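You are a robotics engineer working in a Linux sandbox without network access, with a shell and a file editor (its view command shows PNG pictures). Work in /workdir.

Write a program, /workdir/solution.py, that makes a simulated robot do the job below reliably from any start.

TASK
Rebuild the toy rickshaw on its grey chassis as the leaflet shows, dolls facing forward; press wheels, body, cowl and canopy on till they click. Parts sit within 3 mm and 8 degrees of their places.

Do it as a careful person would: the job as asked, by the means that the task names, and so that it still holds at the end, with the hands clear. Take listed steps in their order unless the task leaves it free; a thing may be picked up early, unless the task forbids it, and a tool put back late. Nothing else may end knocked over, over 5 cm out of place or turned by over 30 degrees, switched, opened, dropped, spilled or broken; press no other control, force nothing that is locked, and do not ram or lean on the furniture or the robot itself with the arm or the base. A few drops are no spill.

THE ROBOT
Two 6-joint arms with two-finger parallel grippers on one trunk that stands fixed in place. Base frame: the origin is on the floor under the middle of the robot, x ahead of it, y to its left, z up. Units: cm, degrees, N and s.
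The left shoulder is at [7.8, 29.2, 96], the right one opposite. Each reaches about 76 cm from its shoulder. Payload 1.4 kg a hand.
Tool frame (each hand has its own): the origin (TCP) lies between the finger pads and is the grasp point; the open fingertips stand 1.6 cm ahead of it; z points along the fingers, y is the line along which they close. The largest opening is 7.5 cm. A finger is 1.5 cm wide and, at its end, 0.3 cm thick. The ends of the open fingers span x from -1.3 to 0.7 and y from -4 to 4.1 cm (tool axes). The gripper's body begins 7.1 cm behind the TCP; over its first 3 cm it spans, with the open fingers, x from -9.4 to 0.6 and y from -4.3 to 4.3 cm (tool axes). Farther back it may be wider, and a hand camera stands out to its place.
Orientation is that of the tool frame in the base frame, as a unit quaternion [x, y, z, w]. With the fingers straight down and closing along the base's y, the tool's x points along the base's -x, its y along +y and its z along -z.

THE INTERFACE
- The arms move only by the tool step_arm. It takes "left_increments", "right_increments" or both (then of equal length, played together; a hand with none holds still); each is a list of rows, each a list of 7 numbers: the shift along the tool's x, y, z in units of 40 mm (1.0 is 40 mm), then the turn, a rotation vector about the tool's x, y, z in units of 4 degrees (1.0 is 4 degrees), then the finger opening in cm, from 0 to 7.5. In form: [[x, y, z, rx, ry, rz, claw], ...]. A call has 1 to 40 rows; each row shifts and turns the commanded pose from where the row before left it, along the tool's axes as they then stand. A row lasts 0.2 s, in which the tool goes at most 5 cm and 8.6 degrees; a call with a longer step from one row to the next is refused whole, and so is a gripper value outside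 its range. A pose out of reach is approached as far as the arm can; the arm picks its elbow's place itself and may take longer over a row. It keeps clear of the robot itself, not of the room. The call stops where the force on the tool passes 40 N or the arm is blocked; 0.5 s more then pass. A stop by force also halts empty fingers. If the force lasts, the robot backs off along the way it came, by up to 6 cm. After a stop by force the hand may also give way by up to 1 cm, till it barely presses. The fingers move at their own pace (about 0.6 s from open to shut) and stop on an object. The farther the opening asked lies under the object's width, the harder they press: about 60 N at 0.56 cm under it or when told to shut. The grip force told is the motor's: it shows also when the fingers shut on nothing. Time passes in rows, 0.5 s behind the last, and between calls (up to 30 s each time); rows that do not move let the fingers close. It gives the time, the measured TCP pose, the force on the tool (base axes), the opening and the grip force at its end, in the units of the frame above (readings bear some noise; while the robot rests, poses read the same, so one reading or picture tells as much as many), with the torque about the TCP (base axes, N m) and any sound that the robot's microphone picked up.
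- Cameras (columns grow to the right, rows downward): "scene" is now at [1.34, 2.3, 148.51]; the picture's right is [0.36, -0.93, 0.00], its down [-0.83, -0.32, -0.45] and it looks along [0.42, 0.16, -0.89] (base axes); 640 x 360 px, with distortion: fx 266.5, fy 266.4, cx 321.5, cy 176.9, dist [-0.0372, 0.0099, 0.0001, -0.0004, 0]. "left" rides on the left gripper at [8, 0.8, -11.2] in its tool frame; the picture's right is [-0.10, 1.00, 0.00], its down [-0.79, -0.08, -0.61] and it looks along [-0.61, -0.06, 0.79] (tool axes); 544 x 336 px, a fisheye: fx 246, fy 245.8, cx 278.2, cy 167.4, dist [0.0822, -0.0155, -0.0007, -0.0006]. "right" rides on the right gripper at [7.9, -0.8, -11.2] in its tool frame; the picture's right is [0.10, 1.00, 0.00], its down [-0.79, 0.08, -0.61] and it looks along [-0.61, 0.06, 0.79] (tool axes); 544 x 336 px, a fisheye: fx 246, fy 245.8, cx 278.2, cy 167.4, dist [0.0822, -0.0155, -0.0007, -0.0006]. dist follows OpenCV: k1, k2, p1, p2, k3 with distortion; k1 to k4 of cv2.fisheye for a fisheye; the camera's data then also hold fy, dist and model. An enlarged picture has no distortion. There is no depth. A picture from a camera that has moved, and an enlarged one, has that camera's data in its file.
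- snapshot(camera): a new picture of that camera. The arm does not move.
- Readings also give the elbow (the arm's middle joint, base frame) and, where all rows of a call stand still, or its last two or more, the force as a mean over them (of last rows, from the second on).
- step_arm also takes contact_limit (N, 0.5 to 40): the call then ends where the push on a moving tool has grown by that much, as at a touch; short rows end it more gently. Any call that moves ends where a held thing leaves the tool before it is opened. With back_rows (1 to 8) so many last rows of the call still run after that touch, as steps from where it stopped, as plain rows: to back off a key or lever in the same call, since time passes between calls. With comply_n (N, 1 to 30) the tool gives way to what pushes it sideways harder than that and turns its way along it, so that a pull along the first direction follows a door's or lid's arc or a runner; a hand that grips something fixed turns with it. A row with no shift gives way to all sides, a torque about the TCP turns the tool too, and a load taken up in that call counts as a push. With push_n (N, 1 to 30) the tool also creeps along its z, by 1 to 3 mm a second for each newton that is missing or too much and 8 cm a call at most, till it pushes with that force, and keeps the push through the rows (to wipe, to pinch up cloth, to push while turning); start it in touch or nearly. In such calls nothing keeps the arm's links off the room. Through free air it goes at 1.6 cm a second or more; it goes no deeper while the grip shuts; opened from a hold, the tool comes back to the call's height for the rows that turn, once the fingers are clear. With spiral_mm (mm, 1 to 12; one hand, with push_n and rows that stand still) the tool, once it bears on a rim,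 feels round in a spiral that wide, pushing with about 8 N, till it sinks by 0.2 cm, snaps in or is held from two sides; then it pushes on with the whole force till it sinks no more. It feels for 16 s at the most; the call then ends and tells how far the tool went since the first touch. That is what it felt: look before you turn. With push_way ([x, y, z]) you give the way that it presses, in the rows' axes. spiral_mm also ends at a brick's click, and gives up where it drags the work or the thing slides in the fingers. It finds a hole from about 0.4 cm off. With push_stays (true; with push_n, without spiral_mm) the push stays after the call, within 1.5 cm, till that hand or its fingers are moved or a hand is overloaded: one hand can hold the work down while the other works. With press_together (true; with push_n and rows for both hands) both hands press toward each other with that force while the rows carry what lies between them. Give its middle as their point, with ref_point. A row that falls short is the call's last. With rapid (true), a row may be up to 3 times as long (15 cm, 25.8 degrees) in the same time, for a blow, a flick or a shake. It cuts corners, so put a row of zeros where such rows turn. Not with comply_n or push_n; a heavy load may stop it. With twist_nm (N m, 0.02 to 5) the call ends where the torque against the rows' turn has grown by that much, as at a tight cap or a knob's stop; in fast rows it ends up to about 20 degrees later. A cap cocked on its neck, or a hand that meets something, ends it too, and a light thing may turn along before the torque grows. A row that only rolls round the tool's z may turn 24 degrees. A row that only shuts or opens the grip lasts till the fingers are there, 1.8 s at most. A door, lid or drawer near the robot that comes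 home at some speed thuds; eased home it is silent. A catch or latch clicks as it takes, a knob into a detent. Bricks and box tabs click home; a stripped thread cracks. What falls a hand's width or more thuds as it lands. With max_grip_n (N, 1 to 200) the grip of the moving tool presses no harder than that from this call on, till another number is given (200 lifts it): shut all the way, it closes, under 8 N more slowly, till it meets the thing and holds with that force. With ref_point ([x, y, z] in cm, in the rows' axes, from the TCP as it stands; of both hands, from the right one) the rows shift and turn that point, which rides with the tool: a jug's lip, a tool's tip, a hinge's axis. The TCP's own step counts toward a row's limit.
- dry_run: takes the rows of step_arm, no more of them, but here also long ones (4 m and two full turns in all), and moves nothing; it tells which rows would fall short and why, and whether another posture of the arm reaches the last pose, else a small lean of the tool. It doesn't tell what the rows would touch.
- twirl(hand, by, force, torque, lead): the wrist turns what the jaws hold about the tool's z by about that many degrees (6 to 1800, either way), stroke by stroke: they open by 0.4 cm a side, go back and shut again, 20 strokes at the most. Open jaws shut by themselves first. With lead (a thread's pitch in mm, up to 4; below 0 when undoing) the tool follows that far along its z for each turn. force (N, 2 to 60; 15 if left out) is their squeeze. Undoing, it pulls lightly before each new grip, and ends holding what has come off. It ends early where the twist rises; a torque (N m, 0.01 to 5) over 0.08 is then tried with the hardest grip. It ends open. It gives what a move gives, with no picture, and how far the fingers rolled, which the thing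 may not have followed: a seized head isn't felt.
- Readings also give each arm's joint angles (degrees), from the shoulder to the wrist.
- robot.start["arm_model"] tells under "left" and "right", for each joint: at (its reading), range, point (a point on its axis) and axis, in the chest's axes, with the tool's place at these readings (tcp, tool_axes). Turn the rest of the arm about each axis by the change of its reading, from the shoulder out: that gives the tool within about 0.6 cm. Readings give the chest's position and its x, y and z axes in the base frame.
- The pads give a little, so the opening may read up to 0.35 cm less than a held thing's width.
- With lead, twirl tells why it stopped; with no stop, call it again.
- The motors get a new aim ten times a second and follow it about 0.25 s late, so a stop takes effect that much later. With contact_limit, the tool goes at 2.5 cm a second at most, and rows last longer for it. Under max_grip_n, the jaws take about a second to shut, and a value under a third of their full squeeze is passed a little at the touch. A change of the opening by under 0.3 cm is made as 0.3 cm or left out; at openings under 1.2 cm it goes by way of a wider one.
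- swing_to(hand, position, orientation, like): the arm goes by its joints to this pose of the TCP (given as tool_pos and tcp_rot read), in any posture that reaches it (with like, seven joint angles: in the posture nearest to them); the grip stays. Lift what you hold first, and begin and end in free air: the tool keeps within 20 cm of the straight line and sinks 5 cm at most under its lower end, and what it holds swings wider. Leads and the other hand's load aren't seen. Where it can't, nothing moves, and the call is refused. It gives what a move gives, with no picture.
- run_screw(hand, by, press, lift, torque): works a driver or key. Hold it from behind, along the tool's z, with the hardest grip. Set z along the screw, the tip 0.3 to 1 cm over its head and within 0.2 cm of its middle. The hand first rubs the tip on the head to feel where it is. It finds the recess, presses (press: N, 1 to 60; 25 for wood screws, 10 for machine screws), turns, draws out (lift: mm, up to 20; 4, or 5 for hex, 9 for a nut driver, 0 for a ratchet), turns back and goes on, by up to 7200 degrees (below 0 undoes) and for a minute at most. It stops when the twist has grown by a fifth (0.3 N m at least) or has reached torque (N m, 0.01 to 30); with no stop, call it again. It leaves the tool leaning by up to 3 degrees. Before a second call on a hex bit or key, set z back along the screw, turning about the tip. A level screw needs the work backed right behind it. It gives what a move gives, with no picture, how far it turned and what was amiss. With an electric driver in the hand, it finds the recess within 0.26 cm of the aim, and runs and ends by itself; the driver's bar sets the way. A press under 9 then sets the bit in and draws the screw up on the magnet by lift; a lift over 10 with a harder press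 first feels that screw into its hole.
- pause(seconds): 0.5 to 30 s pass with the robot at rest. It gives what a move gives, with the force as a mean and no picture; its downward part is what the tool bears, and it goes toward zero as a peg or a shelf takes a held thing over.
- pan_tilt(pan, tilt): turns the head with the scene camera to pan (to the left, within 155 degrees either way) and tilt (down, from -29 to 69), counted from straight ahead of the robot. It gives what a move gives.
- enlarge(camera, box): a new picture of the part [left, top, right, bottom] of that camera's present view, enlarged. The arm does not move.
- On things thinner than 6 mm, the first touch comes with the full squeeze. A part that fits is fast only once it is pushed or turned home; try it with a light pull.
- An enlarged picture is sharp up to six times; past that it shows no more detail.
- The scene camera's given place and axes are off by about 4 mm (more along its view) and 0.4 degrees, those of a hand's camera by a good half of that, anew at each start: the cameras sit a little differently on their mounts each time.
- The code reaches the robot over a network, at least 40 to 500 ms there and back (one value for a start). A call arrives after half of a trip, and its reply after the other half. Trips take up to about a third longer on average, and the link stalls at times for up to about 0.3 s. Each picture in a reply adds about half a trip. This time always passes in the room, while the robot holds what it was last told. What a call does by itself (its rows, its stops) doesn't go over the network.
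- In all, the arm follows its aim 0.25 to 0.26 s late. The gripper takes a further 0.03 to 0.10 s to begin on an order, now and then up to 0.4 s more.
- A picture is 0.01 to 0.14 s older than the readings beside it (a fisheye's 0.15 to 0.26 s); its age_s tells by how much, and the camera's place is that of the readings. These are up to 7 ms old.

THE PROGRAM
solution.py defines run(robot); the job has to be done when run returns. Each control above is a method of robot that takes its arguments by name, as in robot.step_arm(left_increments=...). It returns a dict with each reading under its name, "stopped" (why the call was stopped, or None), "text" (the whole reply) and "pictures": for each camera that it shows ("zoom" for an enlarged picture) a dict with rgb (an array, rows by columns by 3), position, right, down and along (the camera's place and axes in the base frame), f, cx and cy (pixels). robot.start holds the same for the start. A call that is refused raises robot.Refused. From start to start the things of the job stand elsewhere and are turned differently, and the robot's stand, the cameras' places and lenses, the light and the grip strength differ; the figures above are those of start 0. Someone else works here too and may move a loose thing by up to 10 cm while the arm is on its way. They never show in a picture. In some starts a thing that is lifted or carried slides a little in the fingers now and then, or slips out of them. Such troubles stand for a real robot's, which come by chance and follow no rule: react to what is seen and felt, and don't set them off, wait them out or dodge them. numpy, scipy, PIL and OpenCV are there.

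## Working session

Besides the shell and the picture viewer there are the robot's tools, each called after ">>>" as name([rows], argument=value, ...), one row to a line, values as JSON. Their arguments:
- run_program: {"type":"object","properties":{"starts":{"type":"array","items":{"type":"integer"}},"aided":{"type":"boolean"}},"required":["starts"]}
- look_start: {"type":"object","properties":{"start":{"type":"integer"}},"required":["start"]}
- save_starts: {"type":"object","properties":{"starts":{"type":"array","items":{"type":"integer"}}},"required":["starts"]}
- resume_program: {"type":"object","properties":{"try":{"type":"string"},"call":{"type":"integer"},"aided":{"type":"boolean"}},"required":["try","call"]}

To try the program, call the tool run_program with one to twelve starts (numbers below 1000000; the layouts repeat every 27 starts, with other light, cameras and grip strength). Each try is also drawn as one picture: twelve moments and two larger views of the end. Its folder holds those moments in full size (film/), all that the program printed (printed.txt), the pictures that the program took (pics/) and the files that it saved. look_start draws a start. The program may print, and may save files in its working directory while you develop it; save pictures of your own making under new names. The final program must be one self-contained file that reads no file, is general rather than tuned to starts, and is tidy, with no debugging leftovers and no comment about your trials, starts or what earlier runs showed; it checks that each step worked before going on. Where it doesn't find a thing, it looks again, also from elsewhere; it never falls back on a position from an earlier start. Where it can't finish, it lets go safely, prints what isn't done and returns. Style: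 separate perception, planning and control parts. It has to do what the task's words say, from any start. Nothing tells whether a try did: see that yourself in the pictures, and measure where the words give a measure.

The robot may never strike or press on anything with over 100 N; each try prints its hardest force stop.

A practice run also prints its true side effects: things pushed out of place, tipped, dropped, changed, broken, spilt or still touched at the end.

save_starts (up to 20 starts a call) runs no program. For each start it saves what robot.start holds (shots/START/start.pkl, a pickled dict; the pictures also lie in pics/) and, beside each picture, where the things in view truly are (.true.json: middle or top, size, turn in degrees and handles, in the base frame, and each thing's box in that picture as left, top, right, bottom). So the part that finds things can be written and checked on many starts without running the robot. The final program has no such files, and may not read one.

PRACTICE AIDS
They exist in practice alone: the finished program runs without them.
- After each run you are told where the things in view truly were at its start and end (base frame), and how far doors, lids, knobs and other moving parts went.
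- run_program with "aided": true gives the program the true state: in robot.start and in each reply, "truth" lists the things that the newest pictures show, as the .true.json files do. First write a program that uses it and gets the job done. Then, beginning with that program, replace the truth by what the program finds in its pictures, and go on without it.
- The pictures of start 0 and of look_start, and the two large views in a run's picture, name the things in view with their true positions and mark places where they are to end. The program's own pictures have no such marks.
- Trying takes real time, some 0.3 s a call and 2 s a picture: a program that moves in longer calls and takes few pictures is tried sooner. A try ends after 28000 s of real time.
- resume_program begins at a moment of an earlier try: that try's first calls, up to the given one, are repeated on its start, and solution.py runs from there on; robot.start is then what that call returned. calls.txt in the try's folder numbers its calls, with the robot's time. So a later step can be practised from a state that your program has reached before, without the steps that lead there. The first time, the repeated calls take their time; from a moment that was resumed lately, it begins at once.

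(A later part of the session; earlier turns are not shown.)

```bash
cd /workdir && cat src/steps.py
```

```text
from collections import namedtuple
import numpy as np
from geo import *
from rig import *
from plan import *
from eyes import *

UNREAD_GIVE = 0.05  # cm by which two hands that push on each other yield for each newton, unknown to their motors
UNREAD_STRAIN = 0.08  # the share of a wrist's strain that bends it unknown to its motors
MOST_STRAIN = 10.8  # cm that a command may lie beyond the tool
YIELDING = 0.05  # cm by which a pressing hand gives way in one step for each newton from the side
NEAR_VIEWS, FAR_VIEWS = (18, 23, 29, 36, 44), (44, 38, 50, 30)  # cm from a camera to what it sees, the best first
NOSE_DOWN = turn("y", 2.1)  # how a part is held to be let go over its seat, so that its front hardly falls


class Seat(namedtuple("Seat", "carrier local depths clicks lead fall via flank top",
                      defaults=[False, 0, -1, (), None, None])):
    """A part's place on another thing. It goes in along its own -z and may touch at the given depths before home.
    Down to the last of them it is led so far ahead along the carrier's x, to pass clear of what stands behind it.
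    Where a push would shake other parts, it is let go when it has no more than so far to fall.
    Where the fit is too tight to be hit, it is edged in to the last depth by way of some poses,
    or it is let go there, nudged at its flank till it sinks in, and pressed on its top."""

    @property
    def pose(self):
        return self.carrier.pose @ self.local

    def above(self, height, aside=(0, 0), led=True):
        return self.carrier.pose @ shift(self.lead * led) @ self.local @ shift(*aside, height)

    def in_sight(self, thing):
        """The point and the radius of a picture that shows a part on its way in."""
        return apply(self.pose, thing.shape.middle * [1, 1, 0.5] + 0.5 * UP), max(thing.shape.reach + 1.5, 5)

    def offset(self, thing):
        """By how many cm and degrees a thing is off this place."""
        nearest = thing.shape.nearest_alike(self.pose, thing.pose)
        return norm(apply(nearest, thing.shape.middle) - thing.middle), angle_between(nearest, thing.pose)

    def spin(self, thing):
        """By how many degrees a thing is turned about this place's axis."""
        return wrap(heading((inv(self.pose) @ thing.pose)[:3, 0]), 360 / thing.shape.alike)

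    def bears(self, thing):
        """Whether a thing stands in this place, however it is turned about its axis."""
        upright = angle_to(self.pose[:3, 2], thing.pose[:3, 2]) < 5.5
        return thing.found and thing.parent is self.carrier and self.offset(thing)[0] < 0.24 and upright

    def holds(self, thing, degrees):
        return self.bears(thing) and self.offset(thing)[1] < degrees


class Worker:
    """What the hands can do with a thing."""

    def __init__(self, rig, eyes):
        self.rig, self.eyes = rig, eyes

    def go(self, hand, goal, still=0, together=False):
        """Moves a hand through the room. Unless they work together, the other one makes way if it has to."""
        width, room, mate = max(hand.width, hand.claw), Room(hand), self.rig.other(hand)
        arrived = arm_spheres(hand, goal, hand.solve(goal)[0], width, room.load)
        to_load = 9 if mate.load is None else mate.load.shape.gap(mate.load.pose, arrived, 9)
        hindered = min(gap_between(arrived, room.mate), to_load) < self.rig.berth - 0.5
        for berth in (self.rig.berth, 9):
            route = Room(hand).route(goal, width, berth) if together or not hindered else None
            if route is None and not together:
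                self.make_way(mate, arrived)
                route = Room(hand).route(goal, width, berth)
            route = route or Room(hand).route(goal, width, 3)
            if route is None:
                self.get_free(hand)
                route = Room(hand).route(goal, width, 1.5, 0.6)
            if route is None:
                raise Trouble(f"the {hand.side} hand has no free way")
            if not hand.move(*route, cm=3 if hand.load else 4, still=still):
                return
        self.rig.disturbed = True
        raise Trouble(f"the {hand.side} hand was stopped on its way")

    def get_free(self, hand):
        """Eases a hand out of a tight place."""
        way = Room(hand).way_out(hand.width)
        if way:
            hand.move(*way, cm=1)

    def make_way(self, hand, spheres):
        self.get_free(hand)
        outward = np.sign(hand.chain.base[1]) * hand.chain.signs[0]
        room = Room(hand)
        goals = [hand.chain.pose(room.raised(hand.joints + [outward * swing, 0, 0, 0, 0, 0], height))
                 for swing in (15, 30, 45) for height in (1, 6, 14)]
        for goal in [*(goals if hand.load else []), self.parking(hand), *goals]:
            own = arm_spheres(hand, goal, hand.solve(goal)[0], hand.width, room.load)
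            if gap_between(own, spheres) > self.rig.berth and room.gaps(goal, hand.width, room.load) > 1.5:
                route = room.route(goal, hand.width) or room.route(goal, hand.width, 3)
                if route:
                    hand.move(*route)
                    return

    def parking(self, hand):
        x, y, _ = hand.chain.base
        return shift(x + 20, y + 5 * np.sign(y), self.rig.level + 24) @ turn("y", 180)

    def view(self, hand, point, wish, distances=NEAR_VIEWS, keep_off=None):
        """Brings a hand's camera to where it sees a point, clear also of some spheres; tells whether it could."""
        room, later = Room(hand), Room(hand)
        if keep_off is not None:
            later.mate = np.vstack([later.mate, keep_off])
        for berth in (self.rig.berth, 3.5):
            for goal, _ in zip(viewpoints(hand, point, wish, distances, later, berth), range(4)):
                route = room.route(goal, max(hand.width, hand.claw), berth)
                if route and not hand.move(*route, still=3):
                    return True
        return False

    def watch(self, hand, tools, point, points, screens):
        """Has the other hand look at a point from across the sight of one that is to work there at some poses,
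        and so that screens hide few of some points."""
        own = unit((point - apply(tools[0], hand.camera.local[:3, 3])) * [1, 1, 0])
        working = np.vstack(arm_spheres(hand, tools, hand.solve(tools)[0], hand.width + SPARE, hand.load_spheres()))

        def wish(sights):
            return 5 * ((sights @ own) ** 2 + sights[:, 2] ** 2) + 6 * hidden(points, sights, screens)

        self.view(self.rig.other(hand), point, wish, keep_off=working)

    def rise(self, hand, height=11):
        """Lifts a hand that is down among the things."""
        room = Room(hand)
        lack = height - room.heights(hand.tool.pose, hand.width)
        if lack > 1:
            route = room.route(hand.chain.pose(room.raised(hand.joints, lack)), hand.width, 1.5)
            hand.move(*(route or [hand.tool.pose]))

    def back_off(self, hand, distance=3.5):
        hand.move(hand.tool.pose @ shift(z=-distance), cm=1.5, still=3)

    def hover(self, thing, step):
        """The grasp, drawn back till the fingers are well clear of the thing."""
        backs = step.grasp @ pose(np.outer(-np.arange(3, 8.0), UP))
        clear = thing.shape.gap(np.eye(4), hand_spheres(backs, step.hand.claw)) > 1.2
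        return backs[np.argmax(clear) if clear.any() else -1]

    def neighbours(self, thing, within):
        return [other for other in self.rig.things if other.found and other is not thing and not other.holder
                and other.shape.reach < 10 and norm(other.middle - thing.middle) < within]

    def take(self, thing, step):
        hand = step.hand
        thing.failures.append((hand, step.grasp))
        hand.claw = min(7.5, step.width + 2.4)
        self.go(hand, thing.pose @ self.hover(thing, step), still=3)
        radius = max(thing.shape.reach + 1.5, 5)
        seen = self.eyes.measure(hand, [thing, *self.neighbours(thing, radius + 1)], radius=radius)[0]
        if seen is False:
            thing.failures.pop()
            thing.found = False
            raise Trouble(f"the {thing.name} is not where it was")
        goal = thing.pose @ step.grasp
        blocked = Room(hand, thing.members).gaps(goal, step.width + TIGHT, table=False) < -0.1
        if blocked or not seen or hand.solve(goal)[1] < 1:
            return
        self.close_in(thing, step)
        thing.attach(hand.tool)
        thing.loosen(spread((0.08, 0.12, 0.05), 2, step.grasp))
        self.know_pinch(thing, step)
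        thing.failures.pop()
        hand.move(shift(z=2.5) @ hand.tool.pose, cm=1.2, still=3)
        self.check_hold(thing)

    def close_in(self, thing, step):
        """From hovering to a grip that has the width of the pinch."""
        hand = step.hand
        hand.claw = opening = Room(hand, thing.members, alone=True).opening(thing.pose @ step.grasp, step.width)
        hand.move(thing.pose @ step.grasp @ shift(z=-2), cm=2, still=3, contact_limit=10)
        self.eyes.measure(hand, [thing])
        goal = thing.pose @ step.grasp
        hand.creep(goal, 0.1, 5)
        if hand.miss(goal) < 0.35:
            hand.grip(0)
            hand.gripped = hand.width
            if abs(hand.width + PAD_GIVE - step.width) < 0.22:
                return
            hand.grip(opening)
        self.back_off(hand, 4.5)
        thing.loosen(spread(0.4, 6, pose(thing.shape.middle)))
        thing.found = bool(thing.holder) or len(thing.failures) % 2 == 1
        raise Trouble(f"the {thing.name} was not gripped as planned")

    def know_pinch(self, thing, step):
        """The pads have centred the thing between them and turned it square."""
        now = inv(thing.local)
        miss = pose_twist(inv(step.grasp) @ now)
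        square = step.grasp @ twist_pose(miss * [1, 0, 1, 0, 1, 0])
        if thing.shape.round:
            axial = pose(square[:3, 3], frame_along(UP, square[:3, 1]))
            self.rig.belief.tell(step.hand.tool, thing, inv(square) @ axial, (1, 0.04, 1), (1, 20, 20), axial)
        else:
            self.rig.belief.tell(step.hand.tool, thing, np.eye(4), (1, 0.04, 1), (1, 20, 1.5), square)

    def check_hold(self, thing):
        """Measures a thing in the hand; if it can't be made out there, it is put down to be sought anew."""
        picture = thing.holder.picture(thing.middle, thing.shape.reach + 1.5)
        seen = self.eyes.take_in(picture, thing.holder, thing)
        if seen is None:
            thing.loosen(thing.play(0.3, 6))
        elif not seen and not self.eyes.find_swung(picture, thing):
            self.let_down(thing)
            raise Trouble(f"the {thing.name} was not held as it should be")

    def let_down(self, thing):
        """Lowers a thing over a free spot till it touches, however it is held, and lets go of it."""
        hand, heights = thing.holder, np.arange(2 * thing.shape.reach + 1, 0.2, -0.4)
        spot = dropping_spot(hand, thing)
        if spot is None:
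            raise Trouble(f"there is no room for the {thing.name}")
        self.go(hand, shift(z=heights[0]) @ spot, still=3)
        for height in heights[1:]:
            if not hand.creep(shift(z=height) @ spot, 0.25, 2):
                break
        thing.attach(self.rig.table)
        thing.found = False
        hand.grip(hand.width + 1.5)
        self.back_off(hand, 6)

    def put(self, thing, step):
        hand = step.hand
        self.go(hand, shift(z=2.5) @ step.place @ inv(thing.local), still=3)
        self.may_have_slid(thing)
        self.check_hold(thing)
        goal = step.place @ inv(thing.local)
        if not hand.creep(shift(z=0.4) @ goal, 0.2, 2) and hand.miss(goal) > 0.65:
            hand.move(shift(z=4) @ hand.tool.pose, cm=1.5)
            self.rig.disturbed = True
            raise Trouble(f"something lies where the {thing.name} was to be put")
        free = hand.force
        for _ in range(6):
            aim = hand.aim
            self.rig.drive({hand: hand.steps_to_aim(shift(z=-0.15) @ aim)})
            if (hand.force - free)[2] > 2:
                break
        self.release(thing, self.rig.table, aim)
        thing.loosen(spread((0.1, 0.1, 0.05), 2, thing.upright_frame()))
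        if self.eyes.measure(hand, [thing])[0] is False:
            thing.found = False
            raise Trouble(f"the {thing.name} is not where it was put")

    def may_have_slid(self, thing):
        thing.loosen(thing.play(0.06, 1.5))

    def release(self, thing, onto, aim):
        hand = thing.holder
        self.rig.drive({hand: hand.steps_to_aim(aim)})
        thing.attach(onto)
        hand.grip(Room(hand, thing.members, alone=True).opening(hand.tool.pose, hand.width + PAD_GIVE))
        self.back_off(hand)

    def hand_over(self, thing, step):
        giver, taker = thing.holder, step.hand
        self.go(giver, step.place @ inv(thing.local), still=1)
        self.may_have_slid(thing)
        self.check_hold(thing)
        taker.claw = min(7.5, step.width + 2.0)
        thing.failures.append((taker, step.grasp))
        self.go(taker, thing.pose @ self.hover(thing, step), still=3, together=True)
        for hand in (taker, giver):
            self.eyes.measure(hand, [thing, self.rig.other(hand).tool], radius=thing.shape.reach + 3)
        self.close_in(thing, step)
        thing.failures.pop()
        thing.attach(taker.tool)
        giver.grip(giver.width + 0.8)
        self.back_off(giver, 4.5)
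        thing.loosen(spread(0.1, 2.5, step.grasp))
        self.check_hold(thing)

    def bring(self, thing, purpose):
        """Gets a thing into a hand, held as a purpose needs it."""
        for _ in range(10):
            if not thing.found:
                raise Trouble(f"the {thing.name} is not found")
            hands = [hand for hand in self.rig.hands if hand.load in (None, thing)]
            step = Ways(self.rig, thing, purpose, hands).next_step()
            if step is None:
                break
            if step.kind == "keep":
                return step.hand
            {"take": self.take, "put": self.put, "pass": self.hand_over}[step.kind](thing, step)
        return None

    def lay(self, thing, choices):
        """Puts a thing down at the best of some places; tells whether there was a way.
        Each choice holds places at which the thing lies alike, and their costs."""
        places = np.concatenate([places for places, _ in choices])

        def costs(hand, grasps):
            return np.vstack([visit_costs(hand, thing.shape, grasps, some) + extra[:, None] for some, extra in choices])

        hand = self.bring(thing, lambda hand, grasps: costs(hand, grasps).min(0))
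        if hand:
            held = present_grasp(thing)
            widths = held.width.repeat(len(places))
            left = Room(hand, alone=True).crowding(costs(hand, held)[:, 0], places @ held.pose, widths)
            if np.isfinite(left.min()):
                self.put(thing, Step("put", hand, held.pose[0], held.width[0], places[left.argmin()]))
                return True
        return False

    def set_aside(self, thing):
        """Puts a thing down on a free spot away from where it is, in whichever steady way it can, and best upright."""
        choices = []
        for rest, steadiness in thing.shape.rests:
            places, costs = free_places(self.rig, thing, rest @ inv(thing.free_spin())) if steadiness >= 8 else ([], [])
            if len(places):
                near = norm(apply(places, thing.shape.middle) - thing.middle) < 12
                choices.append((places, costs + 6 * near + penalty(steadiness, 18, 8) + 3 * (rest[2, 2] < 0.9)))
        if not (choices and self.lay(thing, choices)):
            raise Trouble(f"the {thing.name} can't be put aside")

    def hindrance(self, thing, purpose):
        """A thing in a hand, or a loose one nearby, without which there would be a way."""
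        for hand in self.rig.hands:
            if hand.load not in (None, thing):
                return hand.load
        for other in sorted(self.neighbours(thing, 16), key=lambda other: norm(other.middle - thing.middle)):
            if other.parent is self.rig.table and other.members == [other] and other.shape.pinches:
                other.found = False
                step = Ways(self.rig, thing, purpose, self.rig.hands).next_step()
                other.found = True
                if step:
                    return other
        return None

    def fetch(self, thing, purpose):
        """Like `bring`, but what hinders is first put aside if there is no other way."""
        for _ in range(3):
            hand = self.bring(thing, purpose)
            hindrance = None if hand else self.hindrance(thing, purpose)
            if hindrance is None:
                break
            self.set_aside(hindrance)
        if hand is None:
            thing.found = bool(thing.holder)
            raise Trouble(f"no grasp of the {thing.name} will do")
        return hand

    def look_at_seat(self, hand, thing, seat):
        """Measures a part at its seat with both cameras; tells whether one of them saw it, and the vehicle is there."""
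        things = [*self.carriers(seat), thing]
        seen = [self.eyes.measure(who, things, *seat.in_sight(thing)) for who in (hand, self.rig.other(hand))]
        return any(each[-1] for each in seen) and not all(each[0] is False for each in seen)

    @staticmethod
    def carriers(seat):
        carrier = seat.carrier
        return [carrier.parent, carrier] if isinstance(carrier.parent, Thing) else [carrier]

    def line_up(self, thing, seat, aim):
        """From hovering over its seat, brings a thing to just short of its last touch, guided by both cameras.
        Tells whether it came there freely."""
        hand = thing.holder

        def look():
            if not self.look_at_seat(hand, thing, seat):
                hand.move(seat.above(seat.depths[0] + 2.5) @ inv(thing.local), cm=1.5, still=3)
                thing.loosen(thing.play(0.6, 15))
                raise Trouble(f"the {thing.name} is not seen at its place")

        self.may_have_slid(thing)
        look()
        for depth in seat.depths:
            edgewise = len(seat.via) and depth == seat.depths[-1]
            near = seat.above(depth + 0.35, aim) @ inv(thing.local)
            if not (self.edge_in(thing, seat) if edgewise else hand.creep(near, 0.2, 2)):
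                return False
            for _ in range(3):
                look()
                goal = seat.above(depth + 0.15, aim, depth > seat.depths[-1]) @ inv(thing.local)
                aside = norm(((goal - hand.tool.pose)[:3, 3] @ seat.pose[:3, :3])[:2])
                if not hand.creep(goal, 0.055):
                    return False
                if aside < 0.15:
                    break
        return True

    def edge_in(self, thing, seat):
        """Lets one side of a part in first and leans it on the vehicle, which gives way, till the other follows."""
        hand, free = thing.holder, thing.holder.force
        stopped = hand.move(*(seat.pose @ seat.via @ inv(thing.local)), cm=0.12, degrees=1.5, still=2, contact_limit=14)
        self.jostled(seat, 0.25)
        return not stopped and (hand.force - free)[2] < 4.5

    def jostled(self, seat, cm):
        """The vehicle may have been pushed by so much at a seat."""
        base = self.carriers(seat)[0]
        base.loosen(spread((cm, cm, 0.03), (0.3, 0.3, 0.6 + 5 * cm), inv(base.pose) @ seat.pose))

    def push_home(self, hand, grasp, seat, aim, misses):
        """Pushes along the seat's axis in small steps and eases off again; tells whether the part went home.
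        The hand steers against the give of its arm, unless the other one holds the carrier: then that one does.
        Where the part bears on the rim is added to `misses`."""
        holder, rig, depth = seat.carrier.holder, self.rig, seat.depths[-1]
        axis, free, clicks, across = seat.pose[:3, 2], hand.force, rig.clicks, np.zeros(3)
        slack = {who: inv(who.tool.read) @ who.aim for who in (hand, holder) if who}
        anchor, home, push, strain, touches = holder and holder.tool.pose, False, 0, np.zeros(6), []
        height = (inv(seat.pose) @ hand.tool.pose @ inv(grasp))[2, 3]
        for _ in range(40):
            astray = pose_twist(inv(hand.tool.pose) @ seat.above(height, aim, led=False) @ grasp)
            steering = 1.2 if across.any() else 0.65 * (not holder or push < 2 and height > depth - 0.2)
            advance = (0.3 if push > 8 else 0.2) / (1 + across @ across / 12)
            onward = pose(YIELDING * across - advance * axis) @ hand.aim @ twist_pose(steering * astray)
            moves = {hand: hand.steps_to_aim(onward)}
            if holder:
                lag = pose_twist(inv(holder.tool.pose) @ anchor) + UNREAD_STRAIN * strain
                moves[holder] = holder.steps_to_aim(holder.aim @ twist_pose(lag * (2 if push > 2.5 else 1)), 3)
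            stopped = rig.drive(moves)
            push, (*aside, height) = (hand.force - free) @ axis, (inv(seat.pose) @ hand.tool.pose @ inv(grasp))[:3, 3]
            across = (hand.force - free - push * axis) * (seat.clicks and not holder and push > 3)
            if holder:
                height += UNREAD_GIVE * push
                strain = pose_twist(inv(holder.tool.read @ slack[holder]) @ holder.aim)
            if push > 1.5 and height > depth - 0.25:
                touches.append(aside)
            deep = height < max(0.3, 0.5 * depth)
            bottomed = height < seat.fall or deep and push > (3 if height < 0.08 else 9)
            home = rig.clicks > clicks if seat.clicks else bottomed
            most = 33 if deep else 12 if height < depth - 0.25 else 6.5
            if home or stopped or norm(strain[:3]) > MOST_STRAIN or push > most:
                break
        self.ease_off(slack, lambda: (hand.force - free) @ axis < 0)
        misses += touches[:1]
        return home

    def ease_off(self, slack, is_eased):
        """Takes the commanded poses of some hands back, by stages, to the slack that they have without a load."""
        ends = {hand: hand.tool.read @ rest for hand, rest in slack.items()}
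        for stages in range(int(max(norm((hand.aim - end)[:3, 3]) for hand, end in ends.items()) / 2.5) + 1, 0, -1):
            self.rig.drive({hand: hand.steps_to_aim(blend(hand.aim, end, 1 / stages)) for hand, end in ends.items()})
            if is_eased():
                break

    def withdraw(self, thing, seat):
        entered = (inv(seat.pose) @ thing.pose)[2, 3] < seat.depths[-1] + 0.1
        way = [seat.above(seat.depths[-1] + 0.6, led=False), seat.above(seat.depths[0] + 0.9)]
        thing.holder.move(*(way[0 if entered else 1:] @ inv(thing.local)), cm=1, still=3)
        thing.loosen(thing.play(0.05, 4))
        self.jostled(seat, 0.1)

    def insert(self, thing, seat):
        """Brings a held thing into its seat and lets go of it."""
        hand, rig, misses = thing.holder, self.rig, []
        self.go(hand, seat.above(seat.depths[0] + 1.6) @ inv(thing.local), still=3, together=True)
        clicks, pops, cramps = rig.clicks, rig.pops, rig.cramps

        def has_clicked():
            """Only against the other hand can the part itself be pulled off again."""
            return rig.clicks - clicks > (rig.pops - pops) * bool(seat.carrier.holder)

        for _ in range(8):
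            aim = likeliest_aim(misses)
            home = self.line_up(thing, seat, aim) and self.push_home(hand, inv(thing.local), seat, aim, misses)
            if has_clicked() if seat.clicks else home:
                self.release(thing, seat.carrier, hand.aim)
                self.jostled(seat, 0.08)
                if seat.clicks and not has_clicked():
                    thing.attach(rig.table)
                    thing.found = False
                    raise Trouble(f"the {thing.name} came off again")
                return
            self.withdraw(thing, seat)
            if hand.solve(seat.above(0) @ inv(thing.local))[1] < 1:
                raise Trouble(f"the place of the {thing.name} has moved out of reach")
            if rig.cramps > cramps and not seat.carrier.holder:
                raise Trouble("the arms are too near each other")
        thing.failures.append((hand, inv(thing.local)))
        raise Trouble(f"the {thing.name} does not go home")

    def drop_in(self, thing, seat):
        """Lets a part go on the rim of its seat and nudges it with the open fingers till it sinks in."""
        hand, feet = thing.holder, thing.shape.corners[thing.shape.corners[:, 2] < 0.01]
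        self.go(hand, seat.above(seat.depths[0] + 1.6) @ inv(thing.local), still=3, together=True)
        if not self.line_up(thing, seat._replace(local=seat.local @ NOSE_DOWN), (0.4 * seat.lead, 0)):
            self.withdraw(thing, seat)
            raise Trouble(f"the {thing.name} meets something on its way down")
        flanking, width = pose(seat.flank, inv(thing.local)[:3, :3]) @ shift(z=-1), hand.width
        thing.attach(seat.carrier)
        hand.grip(width + 1.3)
        for nudge in (0.1, 0.15, 0.2, 0.25, None):
            thing.loosen(spread(0.2, (4, 3, 1)))
            self.jostled(seat, 0.03)
            thing.found = self.look_at_seat(hand, thing, seat)
            off = inv(seat.pose) @ thing.pose
            sunk, roll = apply(off, feet)[:, 2].max() < 0.41, np.degrees(off[2, 1])
            if sunk or abs(roll) < 1.3 or not (thing.found and nudge):
                break
            level = seat.pose @ shift(y=apply(off, seat.flank)[1])
            hand.move(level @ flanking, cm=0.7, still=1)
            hand.move(level @ shift(y=np.sign(roll) * ((hand.width - width) / 2 + nudge)) @ flanking, cm=0.1, still=1)
            hand.move(level @ flanking, cm=0.3, still=2)
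        hand.move(shift(z=4) @ hand.tool.pose, cm=1.2, still=3)
        if not (thing.found and sunk and norm(off[:2, 3]) < 0.27):
            raise Trouble(f"the {thing.name} does not sink into its place")

    def press_on(self, hand, thing, seat):
        """Presses a part that lies in its seat home with the fingertips."""
        tips = pose(axes=(inv(seat.pose) @ hand.tool.pose)[:3, :3]) @ shift(*-FINGERTIP)
        top = Seat(seat.carrier, seat.local @ pose(seat.top), (1.0,), True)
        hand.grip(3)
        hand.move(top.above(1.6) @ tips, cm=1.5, still=3)
        home = hand.creep(top.above(0.7) @ tips, 0.15) and self.push_home(hand, tips, top, (0, 0), [])
        hand.move(top.above(3) @ tips, cm=0.7, still=3)
        self.jostled(seat, 0.3)
        if not home:
            thing.loosen(spread(0.1, 1))
            raise Trouble(f"the {thing.name} does not click")

    def straighten(self, thing, seat, ends, measure):
        """Turns a thing that stands askew in its seat, by pushing on one of its ends with the shut fingertips.
        `measure` finds it anew and tells whether it was seen. Tells whether a hand could get at it."""
        spin = seat.spin(thing)
        ways = -np.radians(spin) * np.cross(UP, ends) @ thing.pose[:3, :3].T
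        options = [(*poke(hand, thing, end, way), hand, way) for hand in self.rig.hands if hand.load is None
                   for end, way in zip(apply(thing.pose, ends), ways)]
        cost, tool, hand, way = min(options, key=lambda option: option[0])
        if not np.isfinite(cost):
            return False
        start, hand.claw, pushed = inv(seat.pose) @ tool, 0, 0
        self.go(hand, tool @ shift(z=-4), still=1)
        screens = [(other.shape, other.pose) for other in seat.carrier.members if other is not thing]
        self.watch(hand, np.array([tool, tool @ shift(z=-4)]), thing.middle, thing.surface,
                   [*screens, (hand.tool.shape, tool)])
        self.look_at_seat(hand, thing, seat)
        free = (hand.creep(seat.pose @ start @ shift(z=-1.5), 0.2) and self.look_at_seat(hand, thing, seat)
                and hand.creep(seat.pose @ start, 0.1))
        while free and pushed < 1 + 0.7 / norm(way) and measure() and seat.spin(thing) * np.sign(spin) > 2.5:
            pushed += 0.75 * seat.spin(thing) / spin
            hand.move(pose(pushed * way) @ seat.pose @ start, cm=0.1, still=2)
        hand.move(seat.pose @ start, cm=0.3, still=1)
        self.back_off(hand, 4)
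        return True
```

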